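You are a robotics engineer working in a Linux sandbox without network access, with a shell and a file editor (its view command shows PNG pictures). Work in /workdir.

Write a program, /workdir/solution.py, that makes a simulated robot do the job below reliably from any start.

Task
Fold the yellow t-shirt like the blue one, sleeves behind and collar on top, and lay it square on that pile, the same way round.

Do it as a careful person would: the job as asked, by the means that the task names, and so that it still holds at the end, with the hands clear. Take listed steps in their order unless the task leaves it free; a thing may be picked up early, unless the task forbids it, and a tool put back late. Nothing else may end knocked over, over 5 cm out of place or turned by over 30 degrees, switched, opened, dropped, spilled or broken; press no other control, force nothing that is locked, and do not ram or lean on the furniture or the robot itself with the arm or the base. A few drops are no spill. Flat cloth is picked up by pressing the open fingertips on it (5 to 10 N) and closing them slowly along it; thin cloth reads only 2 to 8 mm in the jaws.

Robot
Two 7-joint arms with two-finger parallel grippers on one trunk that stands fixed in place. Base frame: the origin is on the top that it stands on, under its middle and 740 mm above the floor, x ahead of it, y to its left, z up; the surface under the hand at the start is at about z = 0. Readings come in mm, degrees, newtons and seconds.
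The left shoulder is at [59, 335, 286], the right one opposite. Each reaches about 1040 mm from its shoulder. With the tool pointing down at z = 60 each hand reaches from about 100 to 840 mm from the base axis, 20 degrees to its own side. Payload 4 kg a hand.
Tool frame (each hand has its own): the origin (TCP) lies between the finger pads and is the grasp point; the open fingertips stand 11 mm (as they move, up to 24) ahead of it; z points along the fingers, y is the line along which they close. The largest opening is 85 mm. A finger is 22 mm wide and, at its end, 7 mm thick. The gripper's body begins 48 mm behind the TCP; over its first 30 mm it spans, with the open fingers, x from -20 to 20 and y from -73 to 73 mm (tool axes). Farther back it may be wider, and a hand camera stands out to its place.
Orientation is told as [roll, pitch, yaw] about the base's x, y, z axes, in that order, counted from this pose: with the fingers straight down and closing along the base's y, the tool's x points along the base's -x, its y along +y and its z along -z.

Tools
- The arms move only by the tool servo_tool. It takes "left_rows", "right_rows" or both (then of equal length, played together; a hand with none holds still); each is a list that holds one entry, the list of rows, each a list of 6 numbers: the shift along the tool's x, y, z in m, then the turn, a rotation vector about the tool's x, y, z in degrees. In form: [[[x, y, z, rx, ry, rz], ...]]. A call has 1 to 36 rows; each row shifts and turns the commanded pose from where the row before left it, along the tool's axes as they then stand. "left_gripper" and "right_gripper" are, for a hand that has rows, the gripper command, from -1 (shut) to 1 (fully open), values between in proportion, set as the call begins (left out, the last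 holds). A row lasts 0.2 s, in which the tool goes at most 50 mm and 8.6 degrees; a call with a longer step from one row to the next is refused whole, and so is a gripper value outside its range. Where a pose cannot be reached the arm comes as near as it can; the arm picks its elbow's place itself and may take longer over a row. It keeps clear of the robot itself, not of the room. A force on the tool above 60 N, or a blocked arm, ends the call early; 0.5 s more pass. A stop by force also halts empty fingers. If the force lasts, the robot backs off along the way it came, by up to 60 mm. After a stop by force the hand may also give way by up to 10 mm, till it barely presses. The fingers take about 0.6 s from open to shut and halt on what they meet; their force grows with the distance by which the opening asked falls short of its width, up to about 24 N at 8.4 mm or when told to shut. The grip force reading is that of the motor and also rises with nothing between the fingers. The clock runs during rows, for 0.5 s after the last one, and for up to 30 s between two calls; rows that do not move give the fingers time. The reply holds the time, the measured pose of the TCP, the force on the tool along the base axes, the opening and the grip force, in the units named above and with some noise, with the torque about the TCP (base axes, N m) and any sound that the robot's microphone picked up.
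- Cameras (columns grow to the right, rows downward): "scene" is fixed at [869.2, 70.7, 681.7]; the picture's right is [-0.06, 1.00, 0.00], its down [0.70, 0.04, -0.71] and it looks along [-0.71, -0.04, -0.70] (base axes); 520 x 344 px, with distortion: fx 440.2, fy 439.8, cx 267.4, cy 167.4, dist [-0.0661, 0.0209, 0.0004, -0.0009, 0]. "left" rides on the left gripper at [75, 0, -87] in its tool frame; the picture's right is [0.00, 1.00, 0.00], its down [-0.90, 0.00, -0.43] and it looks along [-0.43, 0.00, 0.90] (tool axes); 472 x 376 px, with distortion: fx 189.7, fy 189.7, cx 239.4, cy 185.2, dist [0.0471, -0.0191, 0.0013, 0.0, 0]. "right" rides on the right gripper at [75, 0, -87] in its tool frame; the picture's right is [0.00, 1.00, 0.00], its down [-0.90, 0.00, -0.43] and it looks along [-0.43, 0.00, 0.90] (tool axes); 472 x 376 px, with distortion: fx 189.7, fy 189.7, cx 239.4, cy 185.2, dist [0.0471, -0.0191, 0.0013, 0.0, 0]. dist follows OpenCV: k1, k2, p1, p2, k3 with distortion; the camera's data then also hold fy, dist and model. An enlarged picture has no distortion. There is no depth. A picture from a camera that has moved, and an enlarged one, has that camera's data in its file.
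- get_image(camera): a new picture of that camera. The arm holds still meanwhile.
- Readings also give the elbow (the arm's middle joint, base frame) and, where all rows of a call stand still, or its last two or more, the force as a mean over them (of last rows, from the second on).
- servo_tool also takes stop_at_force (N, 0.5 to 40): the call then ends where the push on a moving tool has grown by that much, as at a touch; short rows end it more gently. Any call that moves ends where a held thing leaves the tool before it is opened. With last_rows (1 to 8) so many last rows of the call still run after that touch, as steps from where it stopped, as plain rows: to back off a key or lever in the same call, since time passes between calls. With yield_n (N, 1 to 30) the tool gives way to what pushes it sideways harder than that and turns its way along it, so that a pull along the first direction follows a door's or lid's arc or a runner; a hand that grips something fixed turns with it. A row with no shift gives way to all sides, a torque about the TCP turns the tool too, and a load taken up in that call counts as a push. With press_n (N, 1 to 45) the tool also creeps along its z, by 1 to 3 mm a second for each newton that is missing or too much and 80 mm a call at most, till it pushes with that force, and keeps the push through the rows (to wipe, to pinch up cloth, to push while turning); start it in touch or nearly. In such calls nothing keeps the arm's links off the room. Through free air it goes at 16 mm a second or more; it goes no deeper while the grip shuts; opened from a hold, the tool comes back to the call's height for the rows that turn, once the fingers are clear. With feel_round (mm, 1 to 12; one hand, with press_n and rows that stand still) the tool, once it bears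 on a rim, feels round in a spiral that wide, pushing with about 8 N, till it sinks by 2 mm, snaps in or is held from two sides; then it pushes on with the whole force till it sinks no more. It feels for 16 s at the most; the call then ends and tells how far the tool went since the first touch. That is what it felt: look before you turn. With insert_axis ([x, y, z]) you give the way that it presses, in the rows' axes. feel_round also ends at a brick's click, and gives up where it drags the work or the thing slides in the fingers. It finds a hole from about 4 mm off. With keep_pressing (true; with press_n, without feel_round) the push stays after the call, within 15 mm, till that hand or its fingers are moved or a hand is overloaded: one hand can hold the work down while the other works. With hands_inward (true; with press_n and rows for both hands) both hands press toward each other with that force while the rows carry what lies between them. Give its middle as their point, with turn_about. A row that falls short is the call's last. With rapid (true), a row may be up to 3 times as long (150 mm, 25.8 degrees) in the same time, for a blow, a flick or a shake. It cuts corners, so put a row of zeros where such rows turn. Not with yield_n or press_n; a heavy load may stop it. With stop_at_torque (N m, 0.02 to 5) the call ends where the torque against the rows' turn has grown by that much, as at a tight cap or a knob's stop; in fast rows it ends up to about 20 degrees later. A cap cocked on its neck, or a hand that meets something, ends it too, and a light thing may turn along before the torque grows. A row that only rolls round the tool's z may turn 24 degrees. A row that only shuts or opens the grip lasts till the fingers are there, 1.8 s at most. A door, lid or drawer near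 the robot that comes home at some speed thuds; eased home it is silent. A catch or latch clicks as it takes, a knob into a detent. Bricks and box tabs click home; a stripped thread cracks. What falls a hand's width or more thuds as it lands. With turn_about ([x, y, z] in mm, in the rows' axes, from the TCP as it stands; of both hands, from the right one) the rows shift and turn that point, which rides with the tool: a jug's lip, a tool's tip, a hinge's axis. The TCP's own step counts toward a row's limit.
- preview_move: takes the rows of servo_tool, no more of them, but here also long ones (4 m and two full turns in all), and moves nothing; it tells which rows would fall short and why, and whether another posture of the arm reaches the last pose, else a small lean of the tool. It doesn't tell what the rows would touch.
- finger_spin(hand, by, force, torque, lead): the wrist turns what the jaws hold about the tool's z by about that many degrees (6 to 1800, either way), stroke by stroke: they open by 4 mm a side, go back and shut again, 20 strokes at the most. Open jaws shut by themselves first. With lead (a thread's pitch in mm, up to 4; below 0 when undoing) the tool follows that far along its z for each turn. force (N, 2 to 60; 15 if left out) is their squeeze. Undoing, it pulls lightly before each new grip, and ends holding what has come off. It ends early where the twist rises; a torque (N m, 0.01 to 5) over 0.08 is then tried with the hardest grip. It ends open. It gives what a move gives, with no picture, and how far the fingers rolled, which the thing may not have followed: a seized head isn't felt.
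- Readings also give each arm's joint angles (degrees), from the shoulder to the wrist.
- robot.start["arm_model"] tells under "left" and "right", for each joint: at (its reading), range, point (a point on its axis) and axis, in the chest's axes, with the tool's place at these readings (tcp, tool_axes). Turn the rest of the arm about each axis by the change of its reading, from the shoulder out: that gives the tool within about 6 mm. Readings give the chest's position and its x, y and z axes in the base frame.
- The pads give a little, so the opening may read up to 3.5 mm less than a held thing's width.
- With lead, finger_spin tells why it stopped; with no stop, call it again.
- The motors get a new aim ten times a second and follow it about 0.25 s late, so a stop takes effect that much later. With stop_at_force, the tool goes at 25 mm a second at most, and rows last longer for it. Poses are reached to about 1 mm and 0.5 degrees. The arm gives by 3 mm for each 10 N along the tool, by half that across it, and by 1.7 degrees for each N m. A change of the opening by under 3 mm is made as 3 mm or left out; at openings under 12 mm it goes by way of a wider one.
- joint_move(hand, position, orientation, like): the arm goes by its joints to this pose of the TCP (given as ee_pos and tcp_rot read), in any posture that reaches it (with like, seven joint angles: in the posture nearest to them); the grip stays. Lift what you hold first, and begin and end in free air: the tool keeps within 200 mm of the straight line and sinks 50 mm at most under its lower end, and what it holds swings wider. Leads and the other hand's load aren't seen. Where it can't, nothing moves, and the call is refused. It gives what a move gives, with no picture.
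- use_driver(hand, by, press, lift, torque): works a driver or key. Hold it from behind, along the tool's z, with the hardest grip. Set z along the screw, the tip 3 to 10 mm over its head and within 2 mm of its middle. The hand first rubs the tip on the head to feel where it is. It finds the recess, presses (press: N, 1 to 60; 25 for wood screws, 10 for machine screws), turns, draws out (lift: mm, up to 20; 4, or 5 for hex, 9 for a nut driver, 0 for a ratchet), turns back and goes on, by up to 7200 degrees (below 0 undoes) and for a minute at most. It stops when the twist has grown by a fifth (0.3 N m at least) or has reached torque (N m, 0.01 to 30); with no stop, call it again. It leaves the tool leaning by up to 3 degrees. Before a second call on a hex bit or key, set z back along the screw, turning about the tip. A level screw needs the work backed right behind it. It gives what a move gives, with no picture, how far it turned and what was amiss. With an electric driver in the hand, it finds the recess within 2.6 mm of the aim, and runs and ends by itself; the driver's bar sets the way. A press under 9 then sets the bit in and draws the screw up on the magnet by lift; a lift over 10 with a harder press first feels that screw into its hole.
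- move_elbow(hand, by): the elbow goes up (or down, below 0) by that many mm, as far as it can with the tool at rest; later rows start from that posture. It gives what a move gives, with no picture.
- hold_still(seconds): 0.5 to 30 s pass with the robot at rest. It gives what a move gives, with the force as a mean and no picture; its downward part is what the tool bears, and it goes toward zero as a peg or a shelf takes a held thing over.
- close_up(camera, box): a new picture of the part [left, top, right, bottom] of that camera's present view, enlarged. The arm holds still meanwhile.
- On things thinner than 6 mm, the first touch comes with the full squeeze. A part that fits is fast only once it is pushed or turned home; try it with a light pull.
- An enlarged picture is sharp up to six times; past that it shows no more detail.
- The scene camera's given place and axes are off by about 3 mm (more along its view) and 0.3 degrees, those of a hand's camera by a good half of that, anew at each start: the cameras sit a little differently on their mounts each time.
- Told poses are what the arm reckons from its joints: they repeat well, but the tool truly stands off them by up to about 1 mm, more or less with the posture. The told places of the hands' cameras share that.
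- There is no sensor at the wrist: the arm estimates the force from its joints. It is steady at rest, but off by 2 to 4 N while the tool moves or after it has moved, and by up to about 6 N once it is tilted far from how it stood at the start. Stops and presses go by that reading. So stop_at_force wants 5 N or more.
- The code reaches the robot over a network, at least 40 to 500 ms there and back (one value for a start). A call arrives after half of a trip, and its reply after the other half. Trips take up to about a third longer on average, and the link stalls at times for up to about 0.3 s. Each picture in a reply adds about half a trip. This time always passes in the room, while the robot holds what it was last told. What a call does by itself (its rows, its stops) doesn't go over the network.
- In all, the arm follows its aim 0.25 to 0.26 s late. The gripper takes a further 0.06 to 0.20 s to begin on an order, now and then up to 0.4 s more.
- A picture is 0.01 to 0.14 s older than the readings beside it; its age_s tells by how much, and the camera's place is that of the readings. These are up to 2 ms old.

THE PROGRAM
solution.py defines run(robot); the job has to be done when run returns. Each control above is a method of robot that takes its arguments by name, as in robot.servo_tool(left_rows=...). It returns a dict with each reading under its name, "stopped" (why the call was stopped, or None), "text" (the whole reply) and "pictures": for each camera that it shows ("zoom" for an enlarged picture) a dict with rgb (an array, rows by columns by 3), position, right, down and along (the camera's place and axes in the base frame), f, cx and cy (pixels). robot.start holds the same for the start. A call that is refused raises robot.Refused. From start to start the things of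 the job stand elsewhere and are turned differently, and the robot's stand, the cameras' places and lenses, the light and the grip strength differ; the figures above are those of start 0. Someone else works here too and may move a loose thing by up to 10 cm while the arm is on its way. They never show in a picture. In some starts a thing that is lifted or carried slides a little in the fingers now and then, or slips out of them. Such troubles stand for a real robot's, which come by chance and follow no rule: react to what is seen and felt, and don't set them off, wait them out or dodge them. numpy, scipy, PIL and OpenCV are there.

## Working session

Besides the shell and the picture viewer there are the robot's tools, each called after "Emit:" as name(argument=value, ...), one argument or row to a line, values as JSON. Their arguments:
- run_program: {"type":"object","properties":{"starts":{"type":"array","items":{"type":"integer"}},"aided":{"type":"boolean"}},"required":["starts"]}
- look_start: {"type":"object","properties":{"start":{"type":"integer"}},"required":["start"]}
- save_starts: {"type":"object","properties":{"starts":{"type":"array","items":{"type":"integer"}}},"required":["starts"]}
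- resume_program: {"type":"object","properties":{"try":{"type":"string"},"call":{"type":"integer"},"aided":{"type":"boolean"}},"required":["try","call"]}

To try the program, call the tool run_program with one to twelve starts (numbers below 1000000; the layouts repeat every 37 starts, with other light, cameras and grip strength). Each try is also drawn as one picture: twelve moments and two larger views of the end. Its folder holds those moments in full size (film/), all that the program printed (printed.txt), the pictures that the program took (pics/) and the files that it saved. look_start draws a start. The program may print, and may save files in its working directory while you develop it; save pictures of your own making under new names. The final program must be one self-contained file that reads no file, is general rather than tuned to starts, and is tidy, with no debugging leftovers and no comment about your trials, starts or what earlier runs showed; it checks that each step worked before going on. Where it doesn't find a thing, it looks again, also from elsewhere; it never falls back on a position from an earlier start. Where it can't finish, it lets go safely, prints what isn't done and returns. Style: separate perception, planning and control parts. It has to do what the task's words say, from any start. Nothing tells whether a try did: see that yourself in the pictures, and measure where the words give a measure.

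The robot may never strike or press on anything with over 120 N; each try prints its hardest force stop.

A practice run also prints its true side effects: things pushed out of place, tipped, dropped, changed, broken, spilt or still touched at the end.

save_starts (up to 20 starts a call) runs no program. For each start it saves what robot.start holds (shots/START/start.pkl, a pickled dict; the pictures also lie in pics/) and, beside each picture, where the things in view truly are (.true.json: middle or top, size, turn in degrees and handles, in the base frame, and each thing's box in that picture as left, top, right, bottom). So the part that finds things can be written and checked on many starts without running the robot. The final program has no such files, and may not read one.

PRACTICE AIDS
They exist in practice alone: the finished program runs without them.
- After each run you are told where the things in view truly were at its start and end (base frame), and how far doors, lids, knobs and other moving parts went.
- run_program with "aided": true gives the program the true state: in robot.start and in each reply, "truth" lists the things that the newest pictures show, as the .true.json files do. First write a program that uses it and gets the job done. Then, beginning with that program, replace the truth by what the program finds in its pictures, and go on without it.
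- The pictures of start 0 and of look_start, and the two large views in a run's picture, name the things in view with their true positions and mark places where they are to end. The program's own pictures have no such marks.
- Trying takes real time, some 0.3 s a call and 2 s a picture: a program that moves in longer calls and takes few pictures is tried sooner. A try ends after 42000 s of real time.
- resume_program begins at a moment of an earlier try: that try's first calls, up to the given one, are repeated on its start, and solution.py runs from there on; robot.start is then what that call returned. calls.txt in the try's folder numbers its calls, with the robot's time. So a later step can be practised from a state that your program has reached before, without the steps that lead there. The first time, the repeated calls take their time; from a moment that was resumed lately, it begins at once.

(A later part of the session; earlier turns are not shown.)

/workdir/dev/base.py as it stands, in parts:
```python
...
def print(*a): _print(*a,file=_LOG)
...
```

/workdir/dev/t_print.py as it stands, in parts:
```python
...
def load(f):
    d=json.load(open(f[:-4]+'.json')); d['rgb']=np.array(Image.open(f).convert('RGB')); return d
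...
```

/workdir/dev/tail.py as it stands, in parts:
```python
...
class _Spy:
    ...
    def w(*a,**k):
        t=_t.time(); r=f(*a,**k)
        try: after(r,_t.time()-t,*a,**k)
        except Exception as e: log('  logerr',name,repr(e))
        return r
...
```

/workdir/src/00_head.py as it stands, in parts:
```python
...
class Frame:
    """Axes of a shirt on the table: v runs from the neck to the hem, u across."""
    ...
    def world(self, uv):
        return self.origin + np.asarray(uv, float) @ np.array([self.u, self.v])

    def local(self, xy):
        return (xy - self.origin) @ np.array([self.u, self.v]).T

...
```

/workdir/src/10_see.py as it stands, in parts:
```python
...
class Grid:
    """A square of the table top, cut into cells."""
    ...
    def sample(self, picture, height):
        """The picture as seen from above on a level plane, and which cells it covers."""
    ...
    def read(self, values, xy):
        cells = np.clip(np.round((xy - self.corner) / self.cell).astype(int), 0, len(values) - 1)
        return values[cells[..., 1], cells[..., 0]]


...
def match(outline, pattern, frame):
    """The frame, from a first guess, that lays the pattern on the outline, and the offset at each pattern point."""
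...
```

View /workdir/runs/021_start2041/film.png

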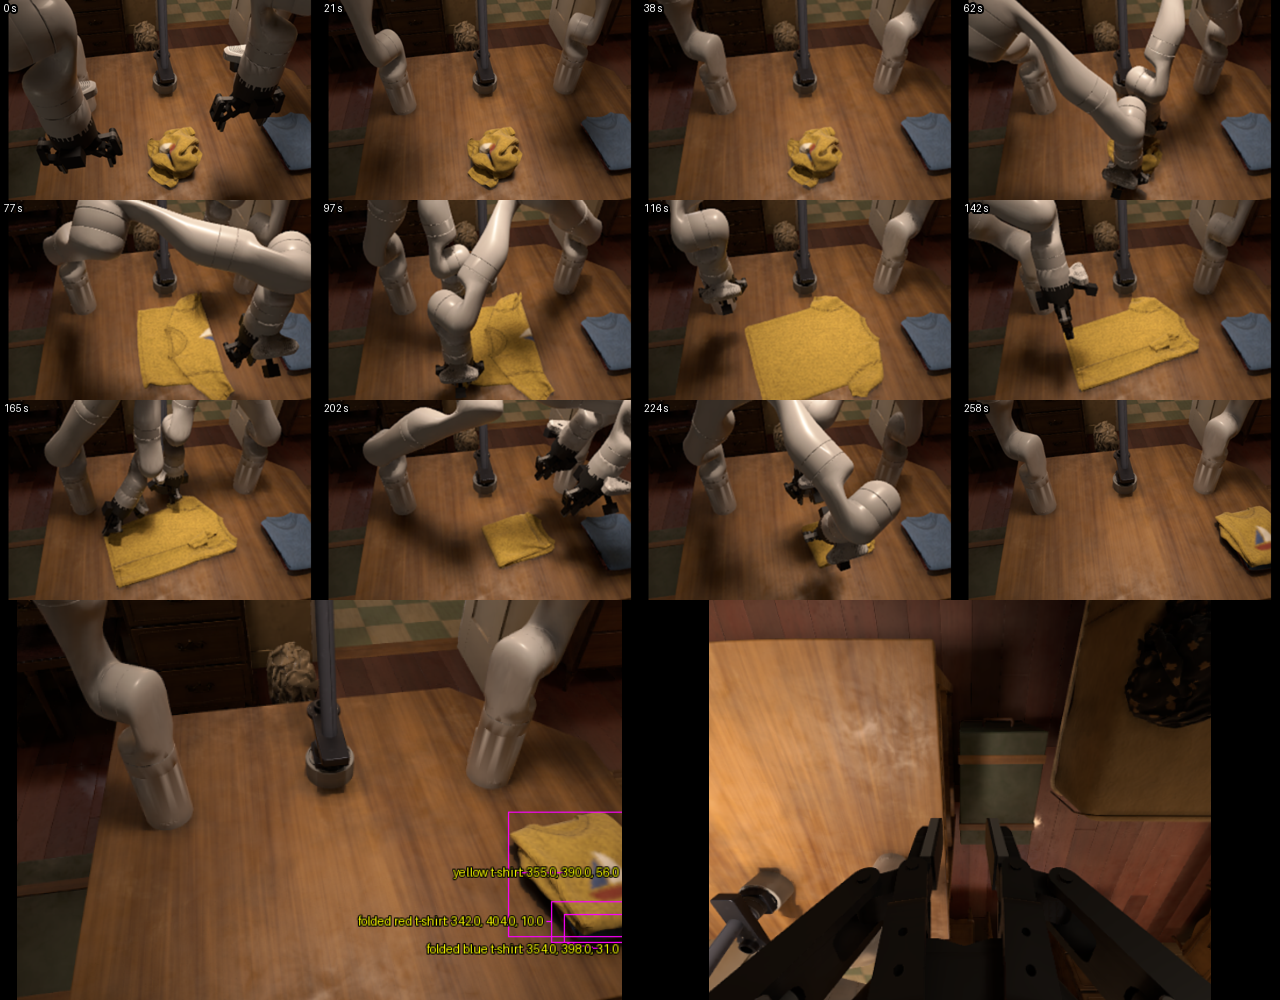

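```bash
cd /workdir && cat dev/looks.py && python dev/looks.py tmp/a.png 5 300 runs/021_start2035/k0[3-7]_look.pkl runs/021_start2038/k0[3-7]_look.pkl runs/021_start2041/k0[3-7]_look.pkl runs/021_start2044/k09_look.pkl runs/021_start2044/k1[0-3]_look.pkl
```

```text
"""looks.py OUT COLS CELL files...: top views of kept looks with the outline"""
import sys,pickle,glob
exec(open('src/00_head.py').read()+open('src/10_see.py').read())
out,cols,cell=sys.argv[1],int(sys.argv[2]),float(sys.argv[3]); tiles=[]
fs=sys.argv[4:]; L=[pickle.load(open(f,'rb')) for f in fs]; R=max(k['r'] for k in L)
for f,k in zip(fs,L):
    s=see_shirt(k['p'],k['c'],k['r'],k['h'],k['table']); g=Grid(middle(s.outline) if s else k['c'],R+10,cell)
    rgb,seen=g.sample(k['p'],k['h']); im=np.ascontiguousarray((np.clip(rgb*(200/np.percentile(rgb[seen],98)),0,255)*(.4+.6*seen[...,None])).astype('u1')[...,::-1])
    if s: cv2.polylines(im,[np.round((s.outline-g.corner)/cell).astype(int)],True,(255,0,0),1)
    im=np.ascontiguousarray(im[::-1]); cv2.putText(im,f.split('start')[1][:-9],(2,14),0,.5,(255,255,255)); tiles.append(im)
n=min(len(t) for t in tiles); tiles=[t[:n,:n] for t in tiles]
while len(tiles)%cols: tiles.append(tiles[0]*0)
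cv2.imwrite(out,np.vstack([np.hstack(tiles[i:i+cols]) for i in range(0,len(tiles),cols)]))
```

View /workdir/tmp/a.png

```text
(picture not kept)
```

```bash
cd /workdir && python dev/looks.py tmp/a.png 5 2 runs/021_start2035/k0[3-7]_look.pkl runs/021_start2038/k0[3-7]_look.pkl runs/021_start2041/k0[3-7]_look.pkl runs/021_start2044/k09_look.pkl runs/021_start2044/k1[0-3]_look.pkl
```

```text
(no output)
```

View /workdir/tmp/a.png

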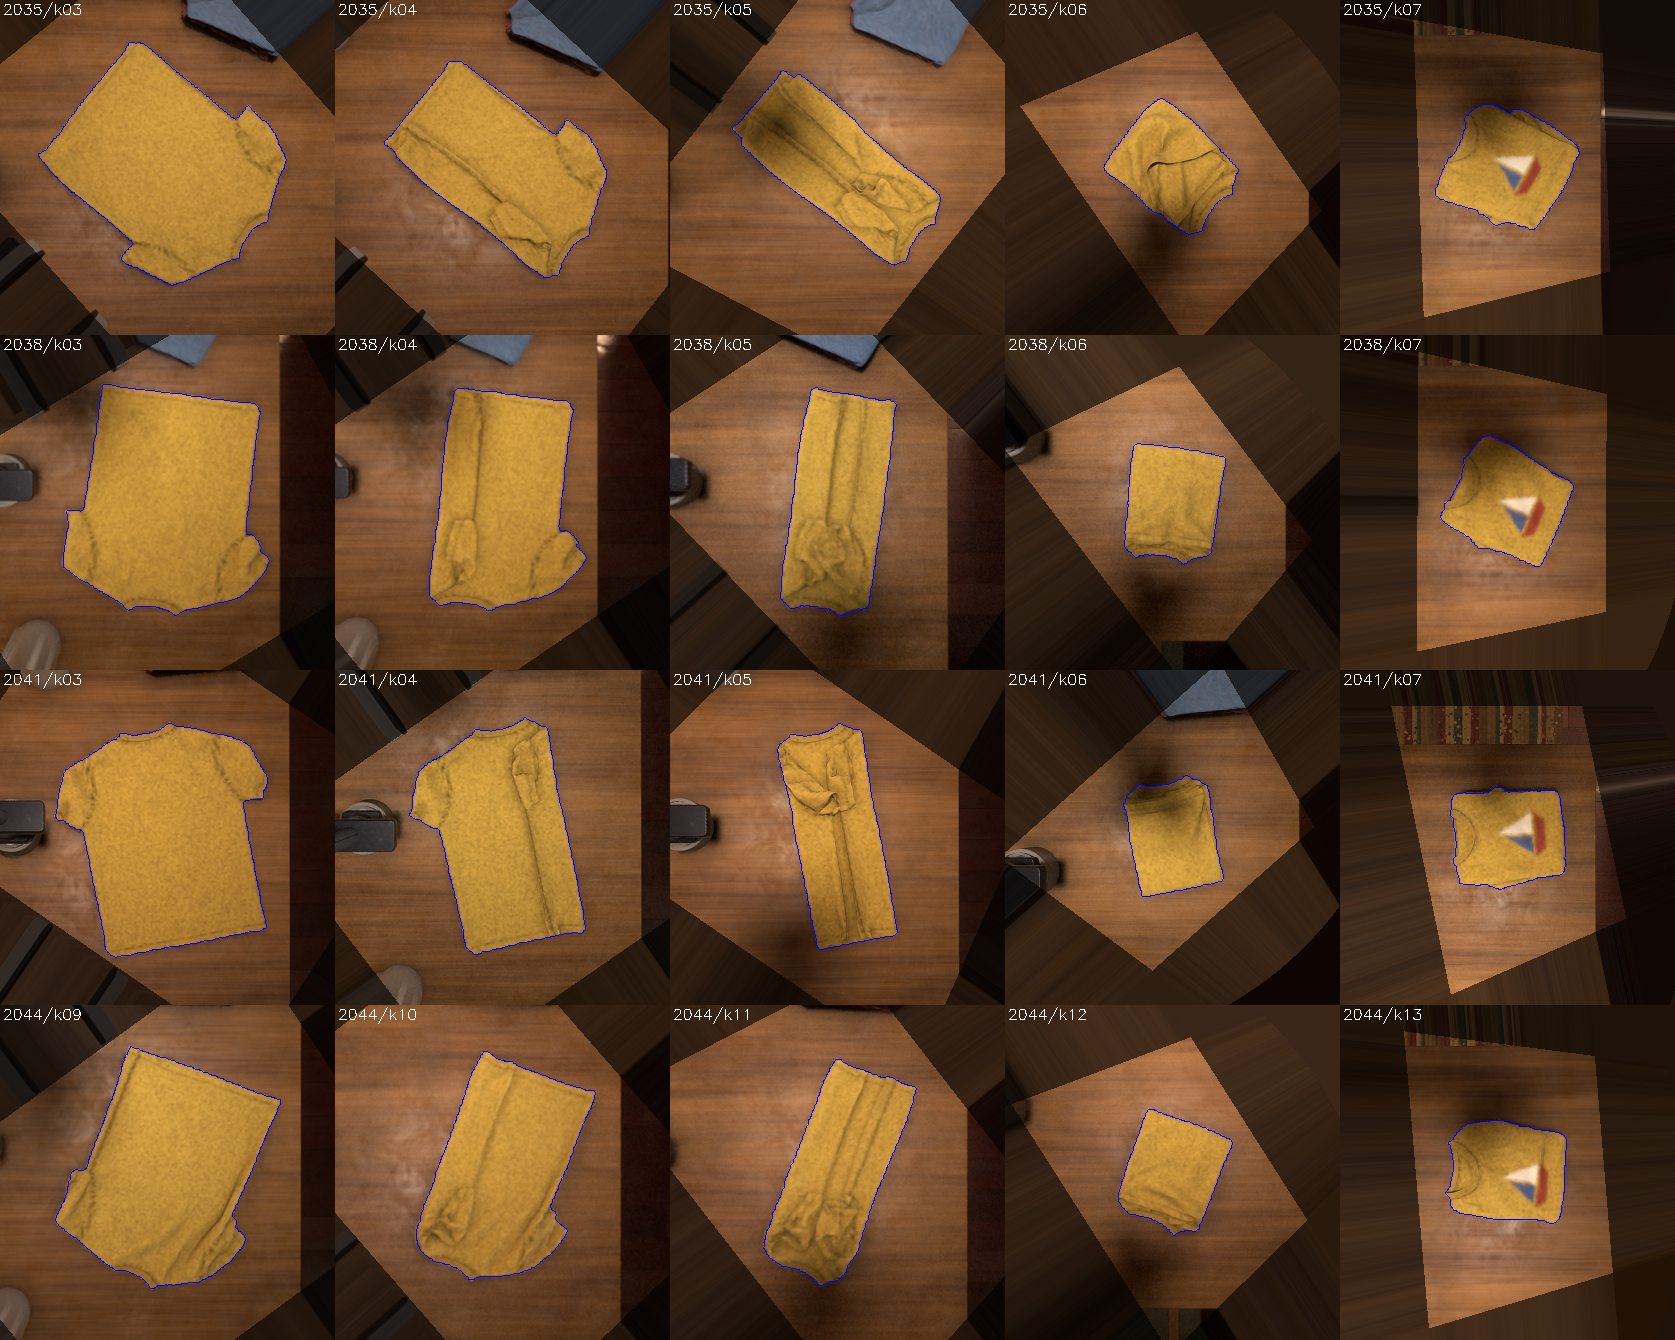

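```bash
cd /workdir && python - <<'E'
import pickle,cv2,numpy as np
fs=['2035/k06','2035/k07','2038/k06','2038/k07','2041/k06','2041/k07','2044/k12','2044/k13']
ims=[]
for f in fs:
    k=pickle.load(open('runs/021_start%s_look.pkl'%f,'rb')); im=k['p']['rgb'].astype(float); im=np.clip(im*215/np.percentile(im,98),0,255).astype('u1')[...,::-1]
    print(f,im.shape,[ {q:t[q] for q in t if q in('top_z','size','centre','yaw','own_corners','neck')} for t in k['truth'] if 'yellow' in t['name']])
    ims.append(cv2.resize(im,(472,376),interpolation=cv2.INTER_AREA))
cv2.imwrite('tmp/a.png',np.vstack([np.hstack(ims[0::2]),np.hstack(ims[1::2])]))
k=pickle.load(open('runs/021_start2041/k07_look.pkl','rb')); print(k['truth'])
E
```

```text
2035/k06 (376, 472, 3) [{'centre': [454.0, -22.0, 15.0], 'top_z': 63.0, 'own_corners': [[449.0, -124.0, 15.0], [559.0, -9.0, 20.0], [484.0, 11.0, 20.0], [442.0, -57.0, 11.0]], 'neck': [547.0, -111.0, 2.0]}]
2035/k07 (376, 472, 3) [{'centre': [535.0, 337.0, 52.0], 'top_z': 77.0, 'own_corners': [[499.0, 275.0, 2.0], [562.0, 454.0, 39.0], [533.0, 379.0, 44.0], [430.0, 276.0, 26.0]], 'neck': [428.0, 401.0, 23.0]}]
2038/k06 (376, 472, 3) [{'centre': [312.0, -124.0, 13.0], 'top_z': 40.0, 'own_corners': [[281.0, -215.0, 5.0], [336.0, -220.0, 9.0], [299.0, -132.0, 19.0], [262.0, -148.0, 9.0]], 'neck': [287.0, -240.0, 3.0]}]
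2038/k07 (376, 472, 3) [{'centre': [316.0, 331.0, 55.0], 'top_z': 77.0, 'own_corners': [[232.0, 287.0, 48.0], [280.0, 412.0, 46.0], [272.0, 352.0, 51.0], [242.0, 300.0, 50.0]], 'neck': [200.0, 378.0, 30.0]}]
2041/k06 (376, 472, 3) [{'centre': [285.0, 62.0, 14.0], 'top_z': 40.0, 'own_corners': [[280.0, 157.0, 4.0], [231.0, 135.0, 8.0], [256.0, 38.0, 22.0], [297.0, 77.0, 12.0]], 'neck': [265.0, 177.0, 2.0]}]
2041/k07 (376, 472, 3) [{'centre': [355.0, 390.0, 56.0], 'top_z': 84.0, 'own_corners': [[285.0, 293.0, 31.0], [301.0, 448.0, 44.0], [355.0, 434.0, 54.0], [308.0, 352.0, 55.0]], 'neck': [234.0, 388.0, 30.0]}]
2044/k12 (376, 472, 3) [{'centre': [353.0, -130.0, 14.0], 'top_z': 41.0, 'own_corners': [[304.0, -217.0, 16.0], [362.0, -243.0, 15.0], [377.0, -112.0, 15.0], [288.0, -152.0, 13.0]], 'neck': [314.0, -237.0, 2.0]}]
2044/k13 (376, 472, 3) [{'centre': [426.0, 365.0, 58.0], 'top_z': 84.0, 'own_corners': [[368.0, 349.0, 43.0], [377.0, 452.0, 48.0], [429.0, 385.0, 54.0], [377.0, 326.0, 50.0]], 'neck': [295.0, 375.0, 42.0]}]
[{'name': 'yellow t-shirt', 'centre': [355.0, 390.0, 56.0], 'corners': [[248.0, 290.0, 37.0], [461.0, 322.0, 46.0], [448.0, 478.0, 55.0], [236.0, 474.0, 41.0]], 'top_z': 84.0, 'own_corners': [[285.0, 293.0, 31.0], [301.0, 448.0, 44.0], [355.0, 434.0, 54.0], [308.0, 352.0, 55.0]], 'lies_open': 0.29, 'neck': [234.0, 388.0, 30.0]}, {'name': 'folded blue t-shirt', 'centre': [354.0, 398.0, 31.0], 'size': [189.0, 229.0, 21.0], 'yaw': 93.0, 'tilt': 0, 'foot_top_z': [21.0, 42.0]}, {'name': 'folded red t-shirt', 'centre': [342.0, 404.0, 10.0], 'size': [189.0, 229.0, 21.0], 'yaw': 90.0, 'tilt': 0, 'foot_top_z': [-2.0, 22.0]}]
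```

View /workdir/tmp/a.png

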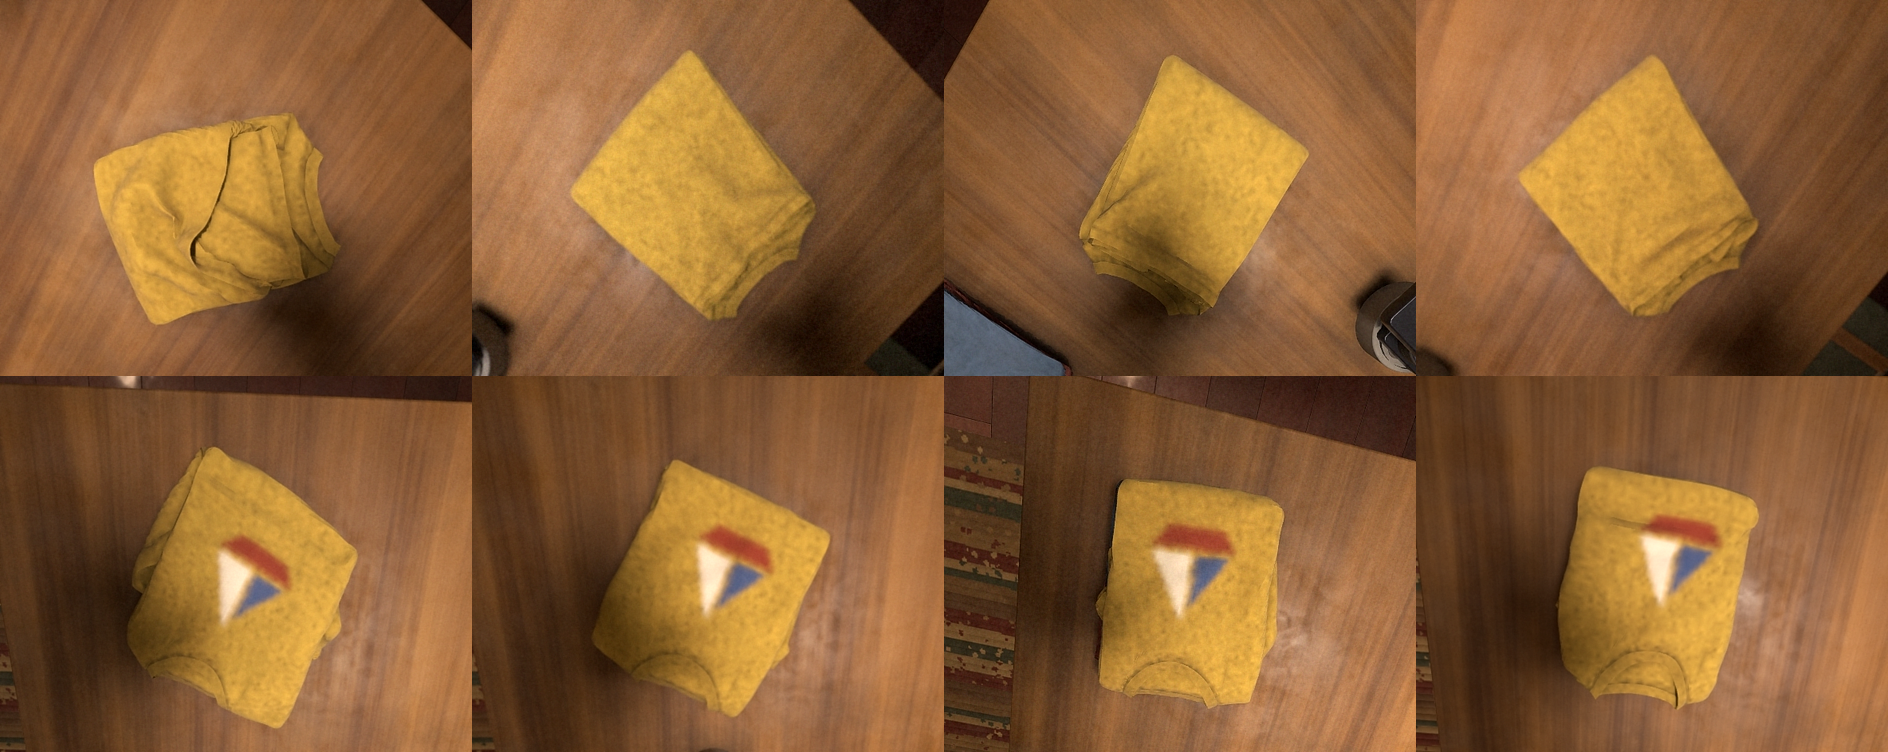

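```bash
cd /workdir && for s in 2035 2038 2041 2044; do echo == $s; grep -A22 -m1 'STRIP' runs/021_start$s/log.txt | grep -v pic | grep servo | head -5| cut -c1-200; done; python - <<'E'
import pickle,cv2,numpy as np
exec(open('src/00_head.py').read()+open('src/10_see.py').read())
ims=[]
for f,fr in (('2035/k05',(569,-112,140.1)),('2038/k05',(291,-256,81.9)),('2041/k05',(259,193,280.9)),('2044/k11',(305,-257,68.8))):
    k=pickle.load(open('runs/021_start%s_look.pkl'%f,'rb')); F=Frame(np.array(fr[:2],float),fr[2])
    g=Grid((0,0),1,1); u,v=np.meshgrid(np.arange(-130,130,.6),np.arange(-20,480,.6)); g.points=F.world(np.stack([u,v],-1))
    rgb,_=g.sample(k['p'],6); ims.append(np.clip(rgb*215/np.percentile(rgb,98),0,255).astype('u1')[...,::-1])
    t=[t for t in k['truth'] if 'yellow' in t['name']][0]; print(f,F.local(np.array(t['own_corners'])[:,:2]).round().tolist(),F.local(np.array(t['neck'][:2])).round(),t['top_z'])
cv2.imwrite('tmp/a.png',np.hstack(ims))
E
```

```text
== 2035
# 71 servo 4s t 194.8  l[294, 227, 55] F[-0.1, -0.3, 1.3] w34.4 g0 r[190, 101, 54] F[0.4, 0.6, -0.9] w34.4 g0
# 72 servo 14s t 196.2  l[294, 227, 27] F[-0.4, 0.8, 5.9] w34.4 g1 r[190, 102, 28] F[-0.2, -0.1, 5.2] w34.9 g1
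# 73 servo 19s t 198.4  l[294, 226, 27] F[1.6, -1.1, 4.7] w2.1 g24 r[190, 100, 26] F[0.4, -0.3, 2.7] w1.7 g24
# 74 servo 26s t 202.4  l[586, -17, 49] F[1.1, 0.9, 1.7] w1.7 g24 r[484, -150, 46] F[0.0, -1.1, -1.2] w1.7 g24
# 75 servo 9s t 205.3  l[607, -28, 215] F[-0.1, 0.0, 0.5] w27.5 g0 r[497, -169, 217] F[0.2, -0.1, -1.2] w27.5 g0
== 2038
# 73 servo 1s t 207.6  l[273, 183, 56] F[-1.2, -1.4, 0.0] w34.4 g0 r[429, 160, 55] F[-0.3, -0.4, -1.5] w33.6 g0
# 74 servo 9s t 208.9  l[273, 182, 27] F[-0.9, -0.2, 4.7] w34.4 g0 r[429, 161, 27] F[0.8, -0.3, 2.8] w33.6 g0
# 75 servo 21s t 211.0  l[274, 181, 28] F[-0.4, -1.1, 4.5] w2.8 g30 r[429, 161, 28] F[0.8, -1.1, 3.5] w2.8 g30
# 76 servo 43s t 215.1  l[221, -205, 46] F[-1.3, 0.1, -1.4] w2.8 g29 r[375, -229, 44] F[-0.1, 0.8, 0.8] w2.4 g30
# 77 servo 12s t 218.0  l[213, -226, 217] F[0.4, -1.5, 0.0] w27.6 g0 r[378, -251, 216] F[-0.3, -1.3, -2.1] w28.4 g0
== 2041
# 72 servo 1s t 192.5  l[410, -215, 57] F[0.1, 0.2, 1.3] w33.6 g0 r[267, -242, 55] F[-2.6, 1.7, -0.4] w33.9 g0
# 73 servo 6s t 193.6  l[410, -215, 27] F[-0.1, -1.1, 6.1] w33.9 g0 r[267, -243, 27] F[-1.8, -1.0, 8.1] w34.9 g1
# 74 servo 21s t 195.5  l[411, -215, 28] F[1.0, -0.1, 5.2] w3.2 g27 r[268, -241, 28] F[-2.3, 1.4, 9.2] w2.9 g27
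# 75 servo 44s t 199.4  l[340, 168, 44] F[0.7, -1.8, 2.4] w3.2 g27 r[198, 140, 44] F[-1.8, 0.4, -0.7] w2.9 g27
# 76 servo 12s t 202.1  l[343, 190, 216] F[-0.6, 0.2, 0.6] w28.2 g0 r[187, 161, 215] F[-2.1, 0.6, 0.6] w27.5 g0
== 2044
# 138 servo 1s t 352.6  l[380, 169, 55] F[-1.5, 0.8, 0.0] w34.0 g0 r[534, 110, 55] F[-1.1, -1.2, 0.0] w34.4 g0
# 139 servo 7s t 353.9  l[382, 169, 27] F[-1.4, 2.5, 6.4] w34.0 g0 r[534, 111, 27] F[0.5, -1.8, 4.3] w34.4 g0
# 140 servo 22s t 356.0  l[382, 168, 28] F[-0.9, 0.6, 6.4] w2.4 g41 r[534, 111, 28] F[0.2, -2.8, 3.7] w2.4 g41
# 141 servo 40s t 359.9  l[250, -188, 47] F[-1.3, -0.5, 0.0] w2.0 g41 r[399, -246, 45] F[-1.4, -0.1, 2.4] w2.4 g41
# 142 servo 15s t 362.7  l[236, -204, 217] F[-1.2, 0.4, 0.9] w28.0 g0 r[396, -268, 217] F[-2.3, -1.1, 0.8] w28.4 g0
2035/k05 [[36.0, 428.0], [-54.0, 419.0], [-41.0, 138.0], [39.0, 128.0]] [ 9. 13.] 37.0
2038/k05 [[18.0, 430.0], [-31.0, 424.0], [14.0, 115.0], [48.0, 91.0]] [12.  3.] 44.0
2041/k05 [[17.0, 423.0], [-26.0, 419.0], [-36.0, 157.0], [15.0, 109.0]] [-1.  6.] 49.0
2044/k11 [[26.0, 429.0], [-41.0, 437.0], [-16.0, 146.0], [54.0, 83.0]] [-3. 11.] 37.0
```

View /workdir/tmp/a.png

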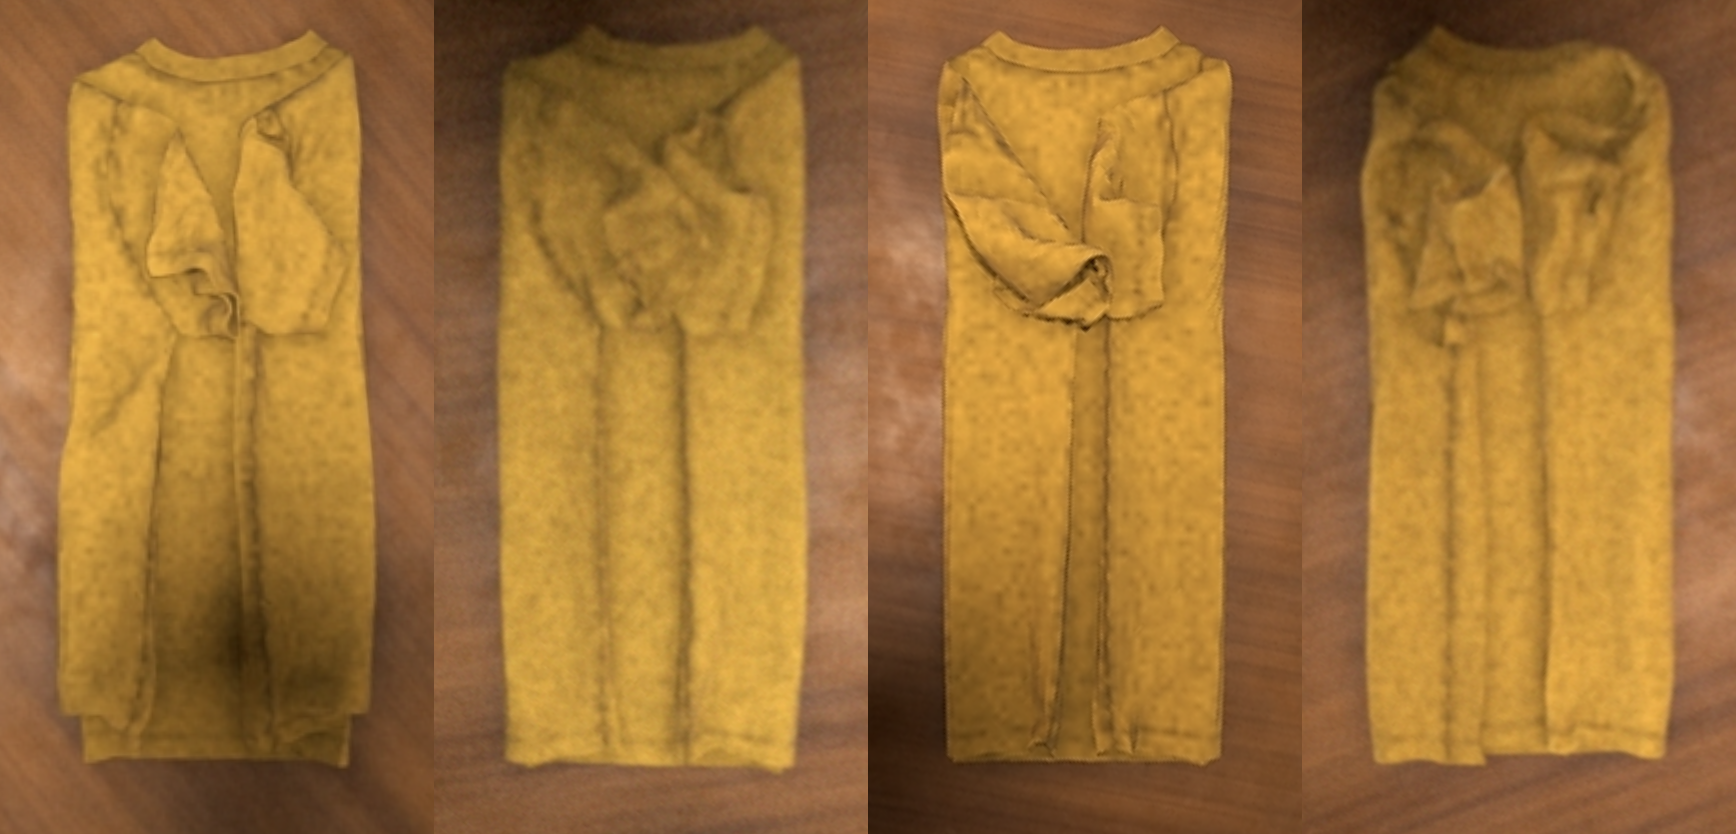

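```bash
cd /workdir && python dev/looks.py tmp/a.png 6 2.4 runs/021_start2035/k0[289]_look.pkl runs/021_start2035/k1[0136]_look.pkl runs/021_start2038/k0[289]_look.pkl runs/021_start2038/k1[0-2]_look.pkl runs/021_start2044/k0[23678]_look.pkl; grep -n 'STOP' runs/021_start*/log.txt | cut -c1-260
```

```text
runs/021_start2035/log.txt:26:# 21 servo 44s t 68.3 STOP stopped in row 3 (right hand): the force on the tool changed l[188, -168, 356] F[2.7, 0.0, 1.1] w4.8 g24 r[594, -169, 353] F[-2.9, 0.9, -0.2] w3.6 g23
runs/021_start2035/log.txt:190:# 153 servo 17s t 366.6 STOP stopped in row 3 (right hand): the held thing left the tool; l[257, -96, 171] F[0.1, 0.4, 0.6] w3.1 g24 r[553, 21, 171] F[0.5, -0.5, -0.6] w0.0 g18
runs/021_start2035/log.txt:212:# 172 servo 12s t 414.0 STOP stopped in row 4 (right hand): the held thing left the tool; l[169, 125, 182] F[0.4, -0.2, 0.6] w2.7 g24 r[297, -159, 183] F[0.3, -0.3, -0.5] w0.0 g14
runs/021_start2038/log.txt:175:# 142 servo 22s t 367.8 STOP stopped in row 2 (right hand): the force on the tool changed l[466, -165, 374] F[-2.9, -0.1, -1.3] w2.0 g30 r[102, -168, 374] F[4.5, 0.1, -1.6] w3.6 g30
runs/021_start2044/log.txt:110:# 88 servo 19s t 232.8 STOP stopped in row 2 (right hand): the force on the tool changed l[518, -117, 378] F[-4.1, 0.2, 1.5] w2.4 g41 r[161, -120, 380] F[2.7, -1.7, -0.1] w2.8 g41
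```

View /workdir/tmp/a.png

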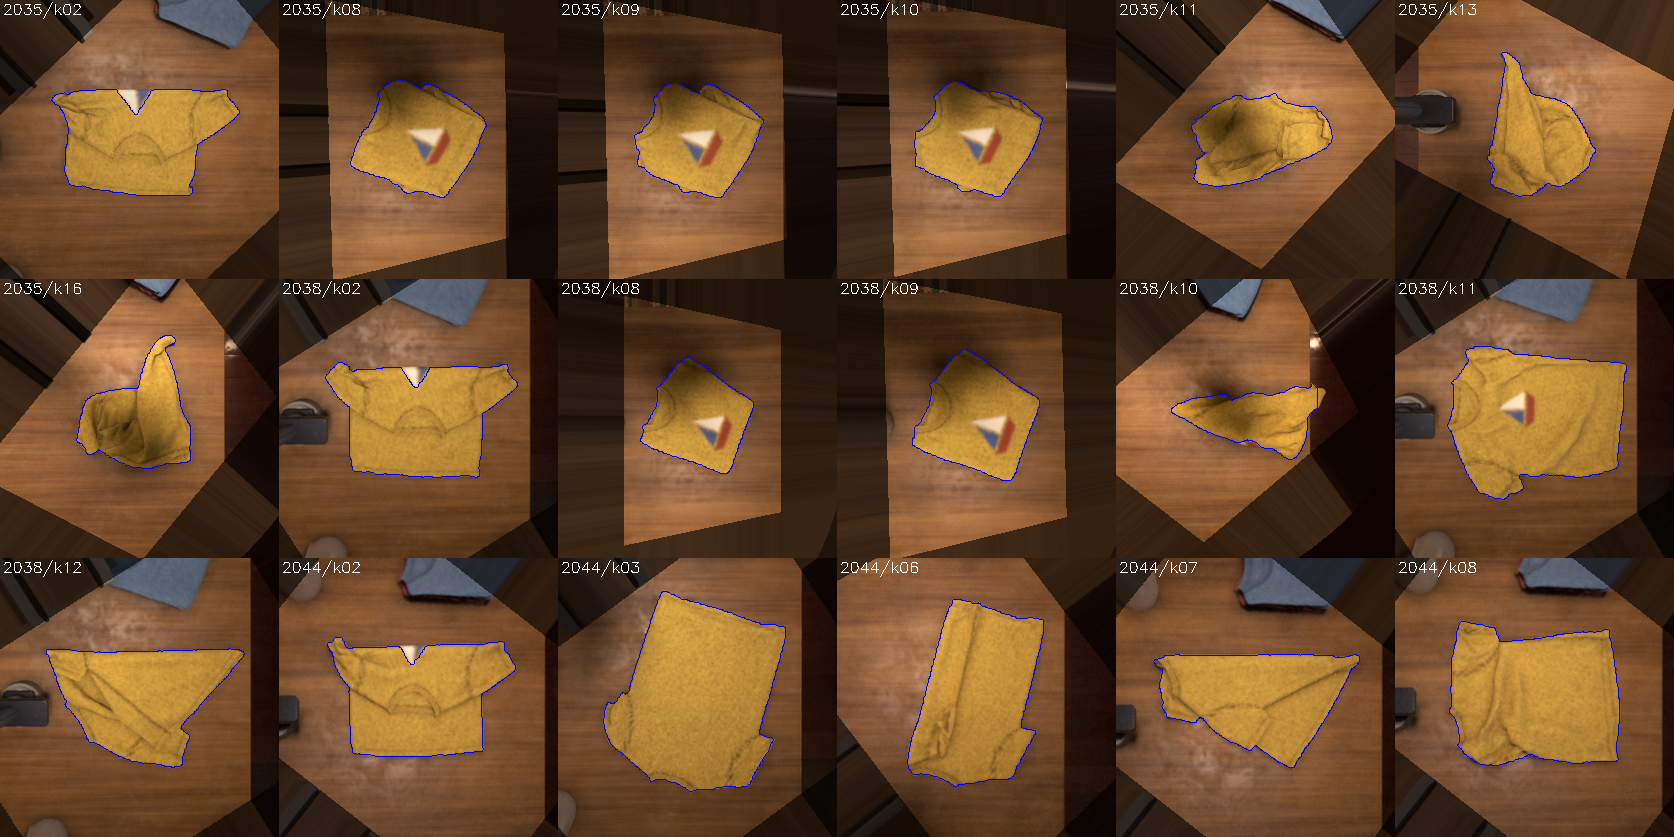

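```bash
cd /workdir && cp -r src src_bak2 && cat dev/ed.py && sed -n '183,190p;205,212p' runs/021_start2035/log.txt | cut -c1-200
```

```text
def sub(f,*pairs):
    f='/workdir/'+f; s=open(f).read()
    for a,b in zip(pairs[::2],pairs[1::2]):
        assert s.count(a)==1,(f,a,s.count(a)); s=s.replace(a,b)
    open(f,'w').write(s)
def between(f,a,b,new):
    f='/workdir/'+f; s=open(f).read(); i=s.index(a); j=s.index(b,i) if b else len(s); open(f,'w').write(s[:i]+new+s[j:])
# 146 joint 4s t 351.0  l[258, -96, 194] F[0.6, 0.2, 2.1] w28.3 g0
# 147 joint 3s t 355.1  r[552, 22, 194] F[0.9, -1.7, -1.6] w28.3 g0
# 148 pic right {'top_z': 59.0, 'lies_open': 0.36, 'own_corners': [[255.0, -107.0, 2.0], [353.0, 83.0, 11.0], [259.0, 20.0, 1.0], [466.0, 20.0, 29.0]], 'neck': [479.0, 74.0, 2.0]} ([544.0, 343.0, 31.0
# 149 pic left {'top_z': 59.0, 'lies_open': 0.36, 'own_corners': [[255.0, -107.0, 2.0], [353.0, 83.0, 11.0], [259.0, 20.0, 1.0], [466.0, 20.0, 29.0]], 'neck': [479.0, 74.0, 2.0]} ([544.0, 343.0, 31.0]
# 150 servo 6s t 357.4  l[257, -97, 54] F[-0.3, 0.4, 0.3] w34.4 g0 r[553, 21, 54] F[-0.2, 0.3, 1.0] w34.4 g0
# 151 servo 20s t 358.5  l[257, -97, 25] F[1.1, -0.3, 3.5] w34.4 g0 r[554, 21, 29] F[-1.2, -0.1, 7.3] w34.9 g1
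# 152 servo 126s t 365.1  l[257, -97, 26] F[0.5, 0.5, 5.0] w3.1 g23 r[556, 20, 30] F[1.0, -0.9, 10.4] w8.8 g3
# 153 servo 17s t 366.6 STOP stopped in row 3 (right hand): the held thing left the tool; l[257, -96, 171] F[0.1, 0.4, 0.6] w3.1 g24 r[553, 21, 171] F[0.5, -0.5, -0.6] w0.0 g18
# 165 joint 4s t 397.3  r[297, -160, 195] F[0.0, 0.1, -0.2] w27.9 g0
# 166 joint 3s t 402.3  l[169, 124, 193] F[0.1, 0.1, 1.0] w28.3 g0
# 167 pic left {'top_z': 54.0, 'lies_open': 0.36, 'own_corners': [[161.0, 124.0, 12.0], [147.0, -119.0, 27.0], [224.0, 7.0, 1.0], [142.0, -162.0, 8.0]], 'neck': [353.0, -138.0, 2.0]} None
# 168 pic right {'top_z': 54.0, 'lies_open': 0.36, 'own_corners': [[161.0, 124.0, 12.0], [147.0, -119.0, 27.0], [224.0, 7.0, 1.0], [142.0, -162.0, 8.0]], 'neck': [353.0, -138.0, 2.0]} None
# 169 servo 3s t 404.6  l[167, 131, 56] F[-0.4, 1.3, 1.8] w34.4 g0 r[298, -160, 54] F[0.4, 0.1, 0.9] w34.0 g0
# 170 servo 9s t 406.0  l[167, 132, 26] F[-1.0, 0.7, 0.7] w34.4 g0 r[298, -159, 28] F[0.0, -0.7, 11.9] w34.9 g1
# 171 servo 72s t 412.5  l[167, 131, 26] F[-0.8, 0.8, 1.0] w2.7 g24 r[297, -159, 29] F[-2.2, -2.8, 11.7] w7.1 g5
# 172 servo 12s t 414.0 STOP stopped in row 4 (right hand): the held thing left the tool; l[169, 125, 182] F[0.4, -0.2, 0.6] w2.7 g24 r[297, -159, 183] F[0.3, -0.3, -0.5] w0.0 g14
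```

```bash
cd /workdir && cat > dev/pinches.py <<'E'
"""pinches.py logs...: one line per pinch with the step it belongs to"""
import sys,re
for f in sys.argv[1:]:
    L=open(f).read().splitlines(); kind='?'; out=[]; pend=False
    for l in L:
        m=re.match(r'(?:==|  ) ?(SPREAD|HEMLAY|SIDE|STRIP|FOLDED|PULL)',l)
        if m: kind=m.group(1)
        if l.startswith('== take'): pend=True
        ws=re.findall(r'F\[[^,]*,[^,]*, ([-\d.]+)\] w([\d.]+) g(\d+)',l)
        if pend and 'servo' in l and ws and all(float(w)<15 for _,w,_ in ws):
            out.append(kind[:3]+' '+'/'.join('%s@%s'%(w,g) for _,w,g in ws)); pend=min(float(w) for _,w,_ in ws)<1
        if 'left the tool' in l: out.append('SLIP')
    print(f.split('start')[1].split('/')[0],'; '.join(out))
E
python dev/pinches.py runs/021*/log.txt runs/018*/log.txt
```

```text
2035 SPR 6.3@16/3.6@24; HEM 2.7@23/2.3@24; SID 3.1@24/4.0@24; SID 2.3@24/3.6@24; STR 2.1@24/1.7@24; FOL 6.1@24/2.7@24; PUL 0.0@17; PUL 0.0@17; PUL 0.0@20; PUL 0.0@19; PUL 7.6@4; SPR 3.1@23/8.8@3; SLIP; SPR 2.7@24/7.1@5; SLIP; SPR 4.8@24/4.4@24
2038 SPR 7.2@4/4.8@6; HEM 1.6@30/1.6@30; SID 2.8@30/2.8@29; SID 2.4@30/2.8@30; STR 2.8@30/2.8@30; FOL 4.8@30/5.2@30; FOL 2.8@30/5.2@30; PUL 1.6@30; SPR 2.4@30/4.0@30; SPR 2.0@30/6.4@4; SPR 5.6@4/4.0@29
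2041 SPR 6.4@6/4.8@4; HEM 1.6@27/1.9@27; SID 3.5@27/2.6@27; SID 2.9@27/5.8@3; STR 3.2@27/2.9@27; FOL 6.1@27/5.8@27
2044 SPR 7.2@7/4.0@15; HEM 1.6@41/2.8@41; SID 3.2@41/6.0@5; SPR 2.4@41/2.4@40; SPR 2.4@40/2.8@41; HEM 2.0@41/2.0@40; SID 2.4@41/2.8@41; SID 2.0@41/2.4@41; STR 2.4@41/2.4@41; FOL 6.4@42/6.4@42
1998 
2000 SLIP
2001 SLIP
2011 
```

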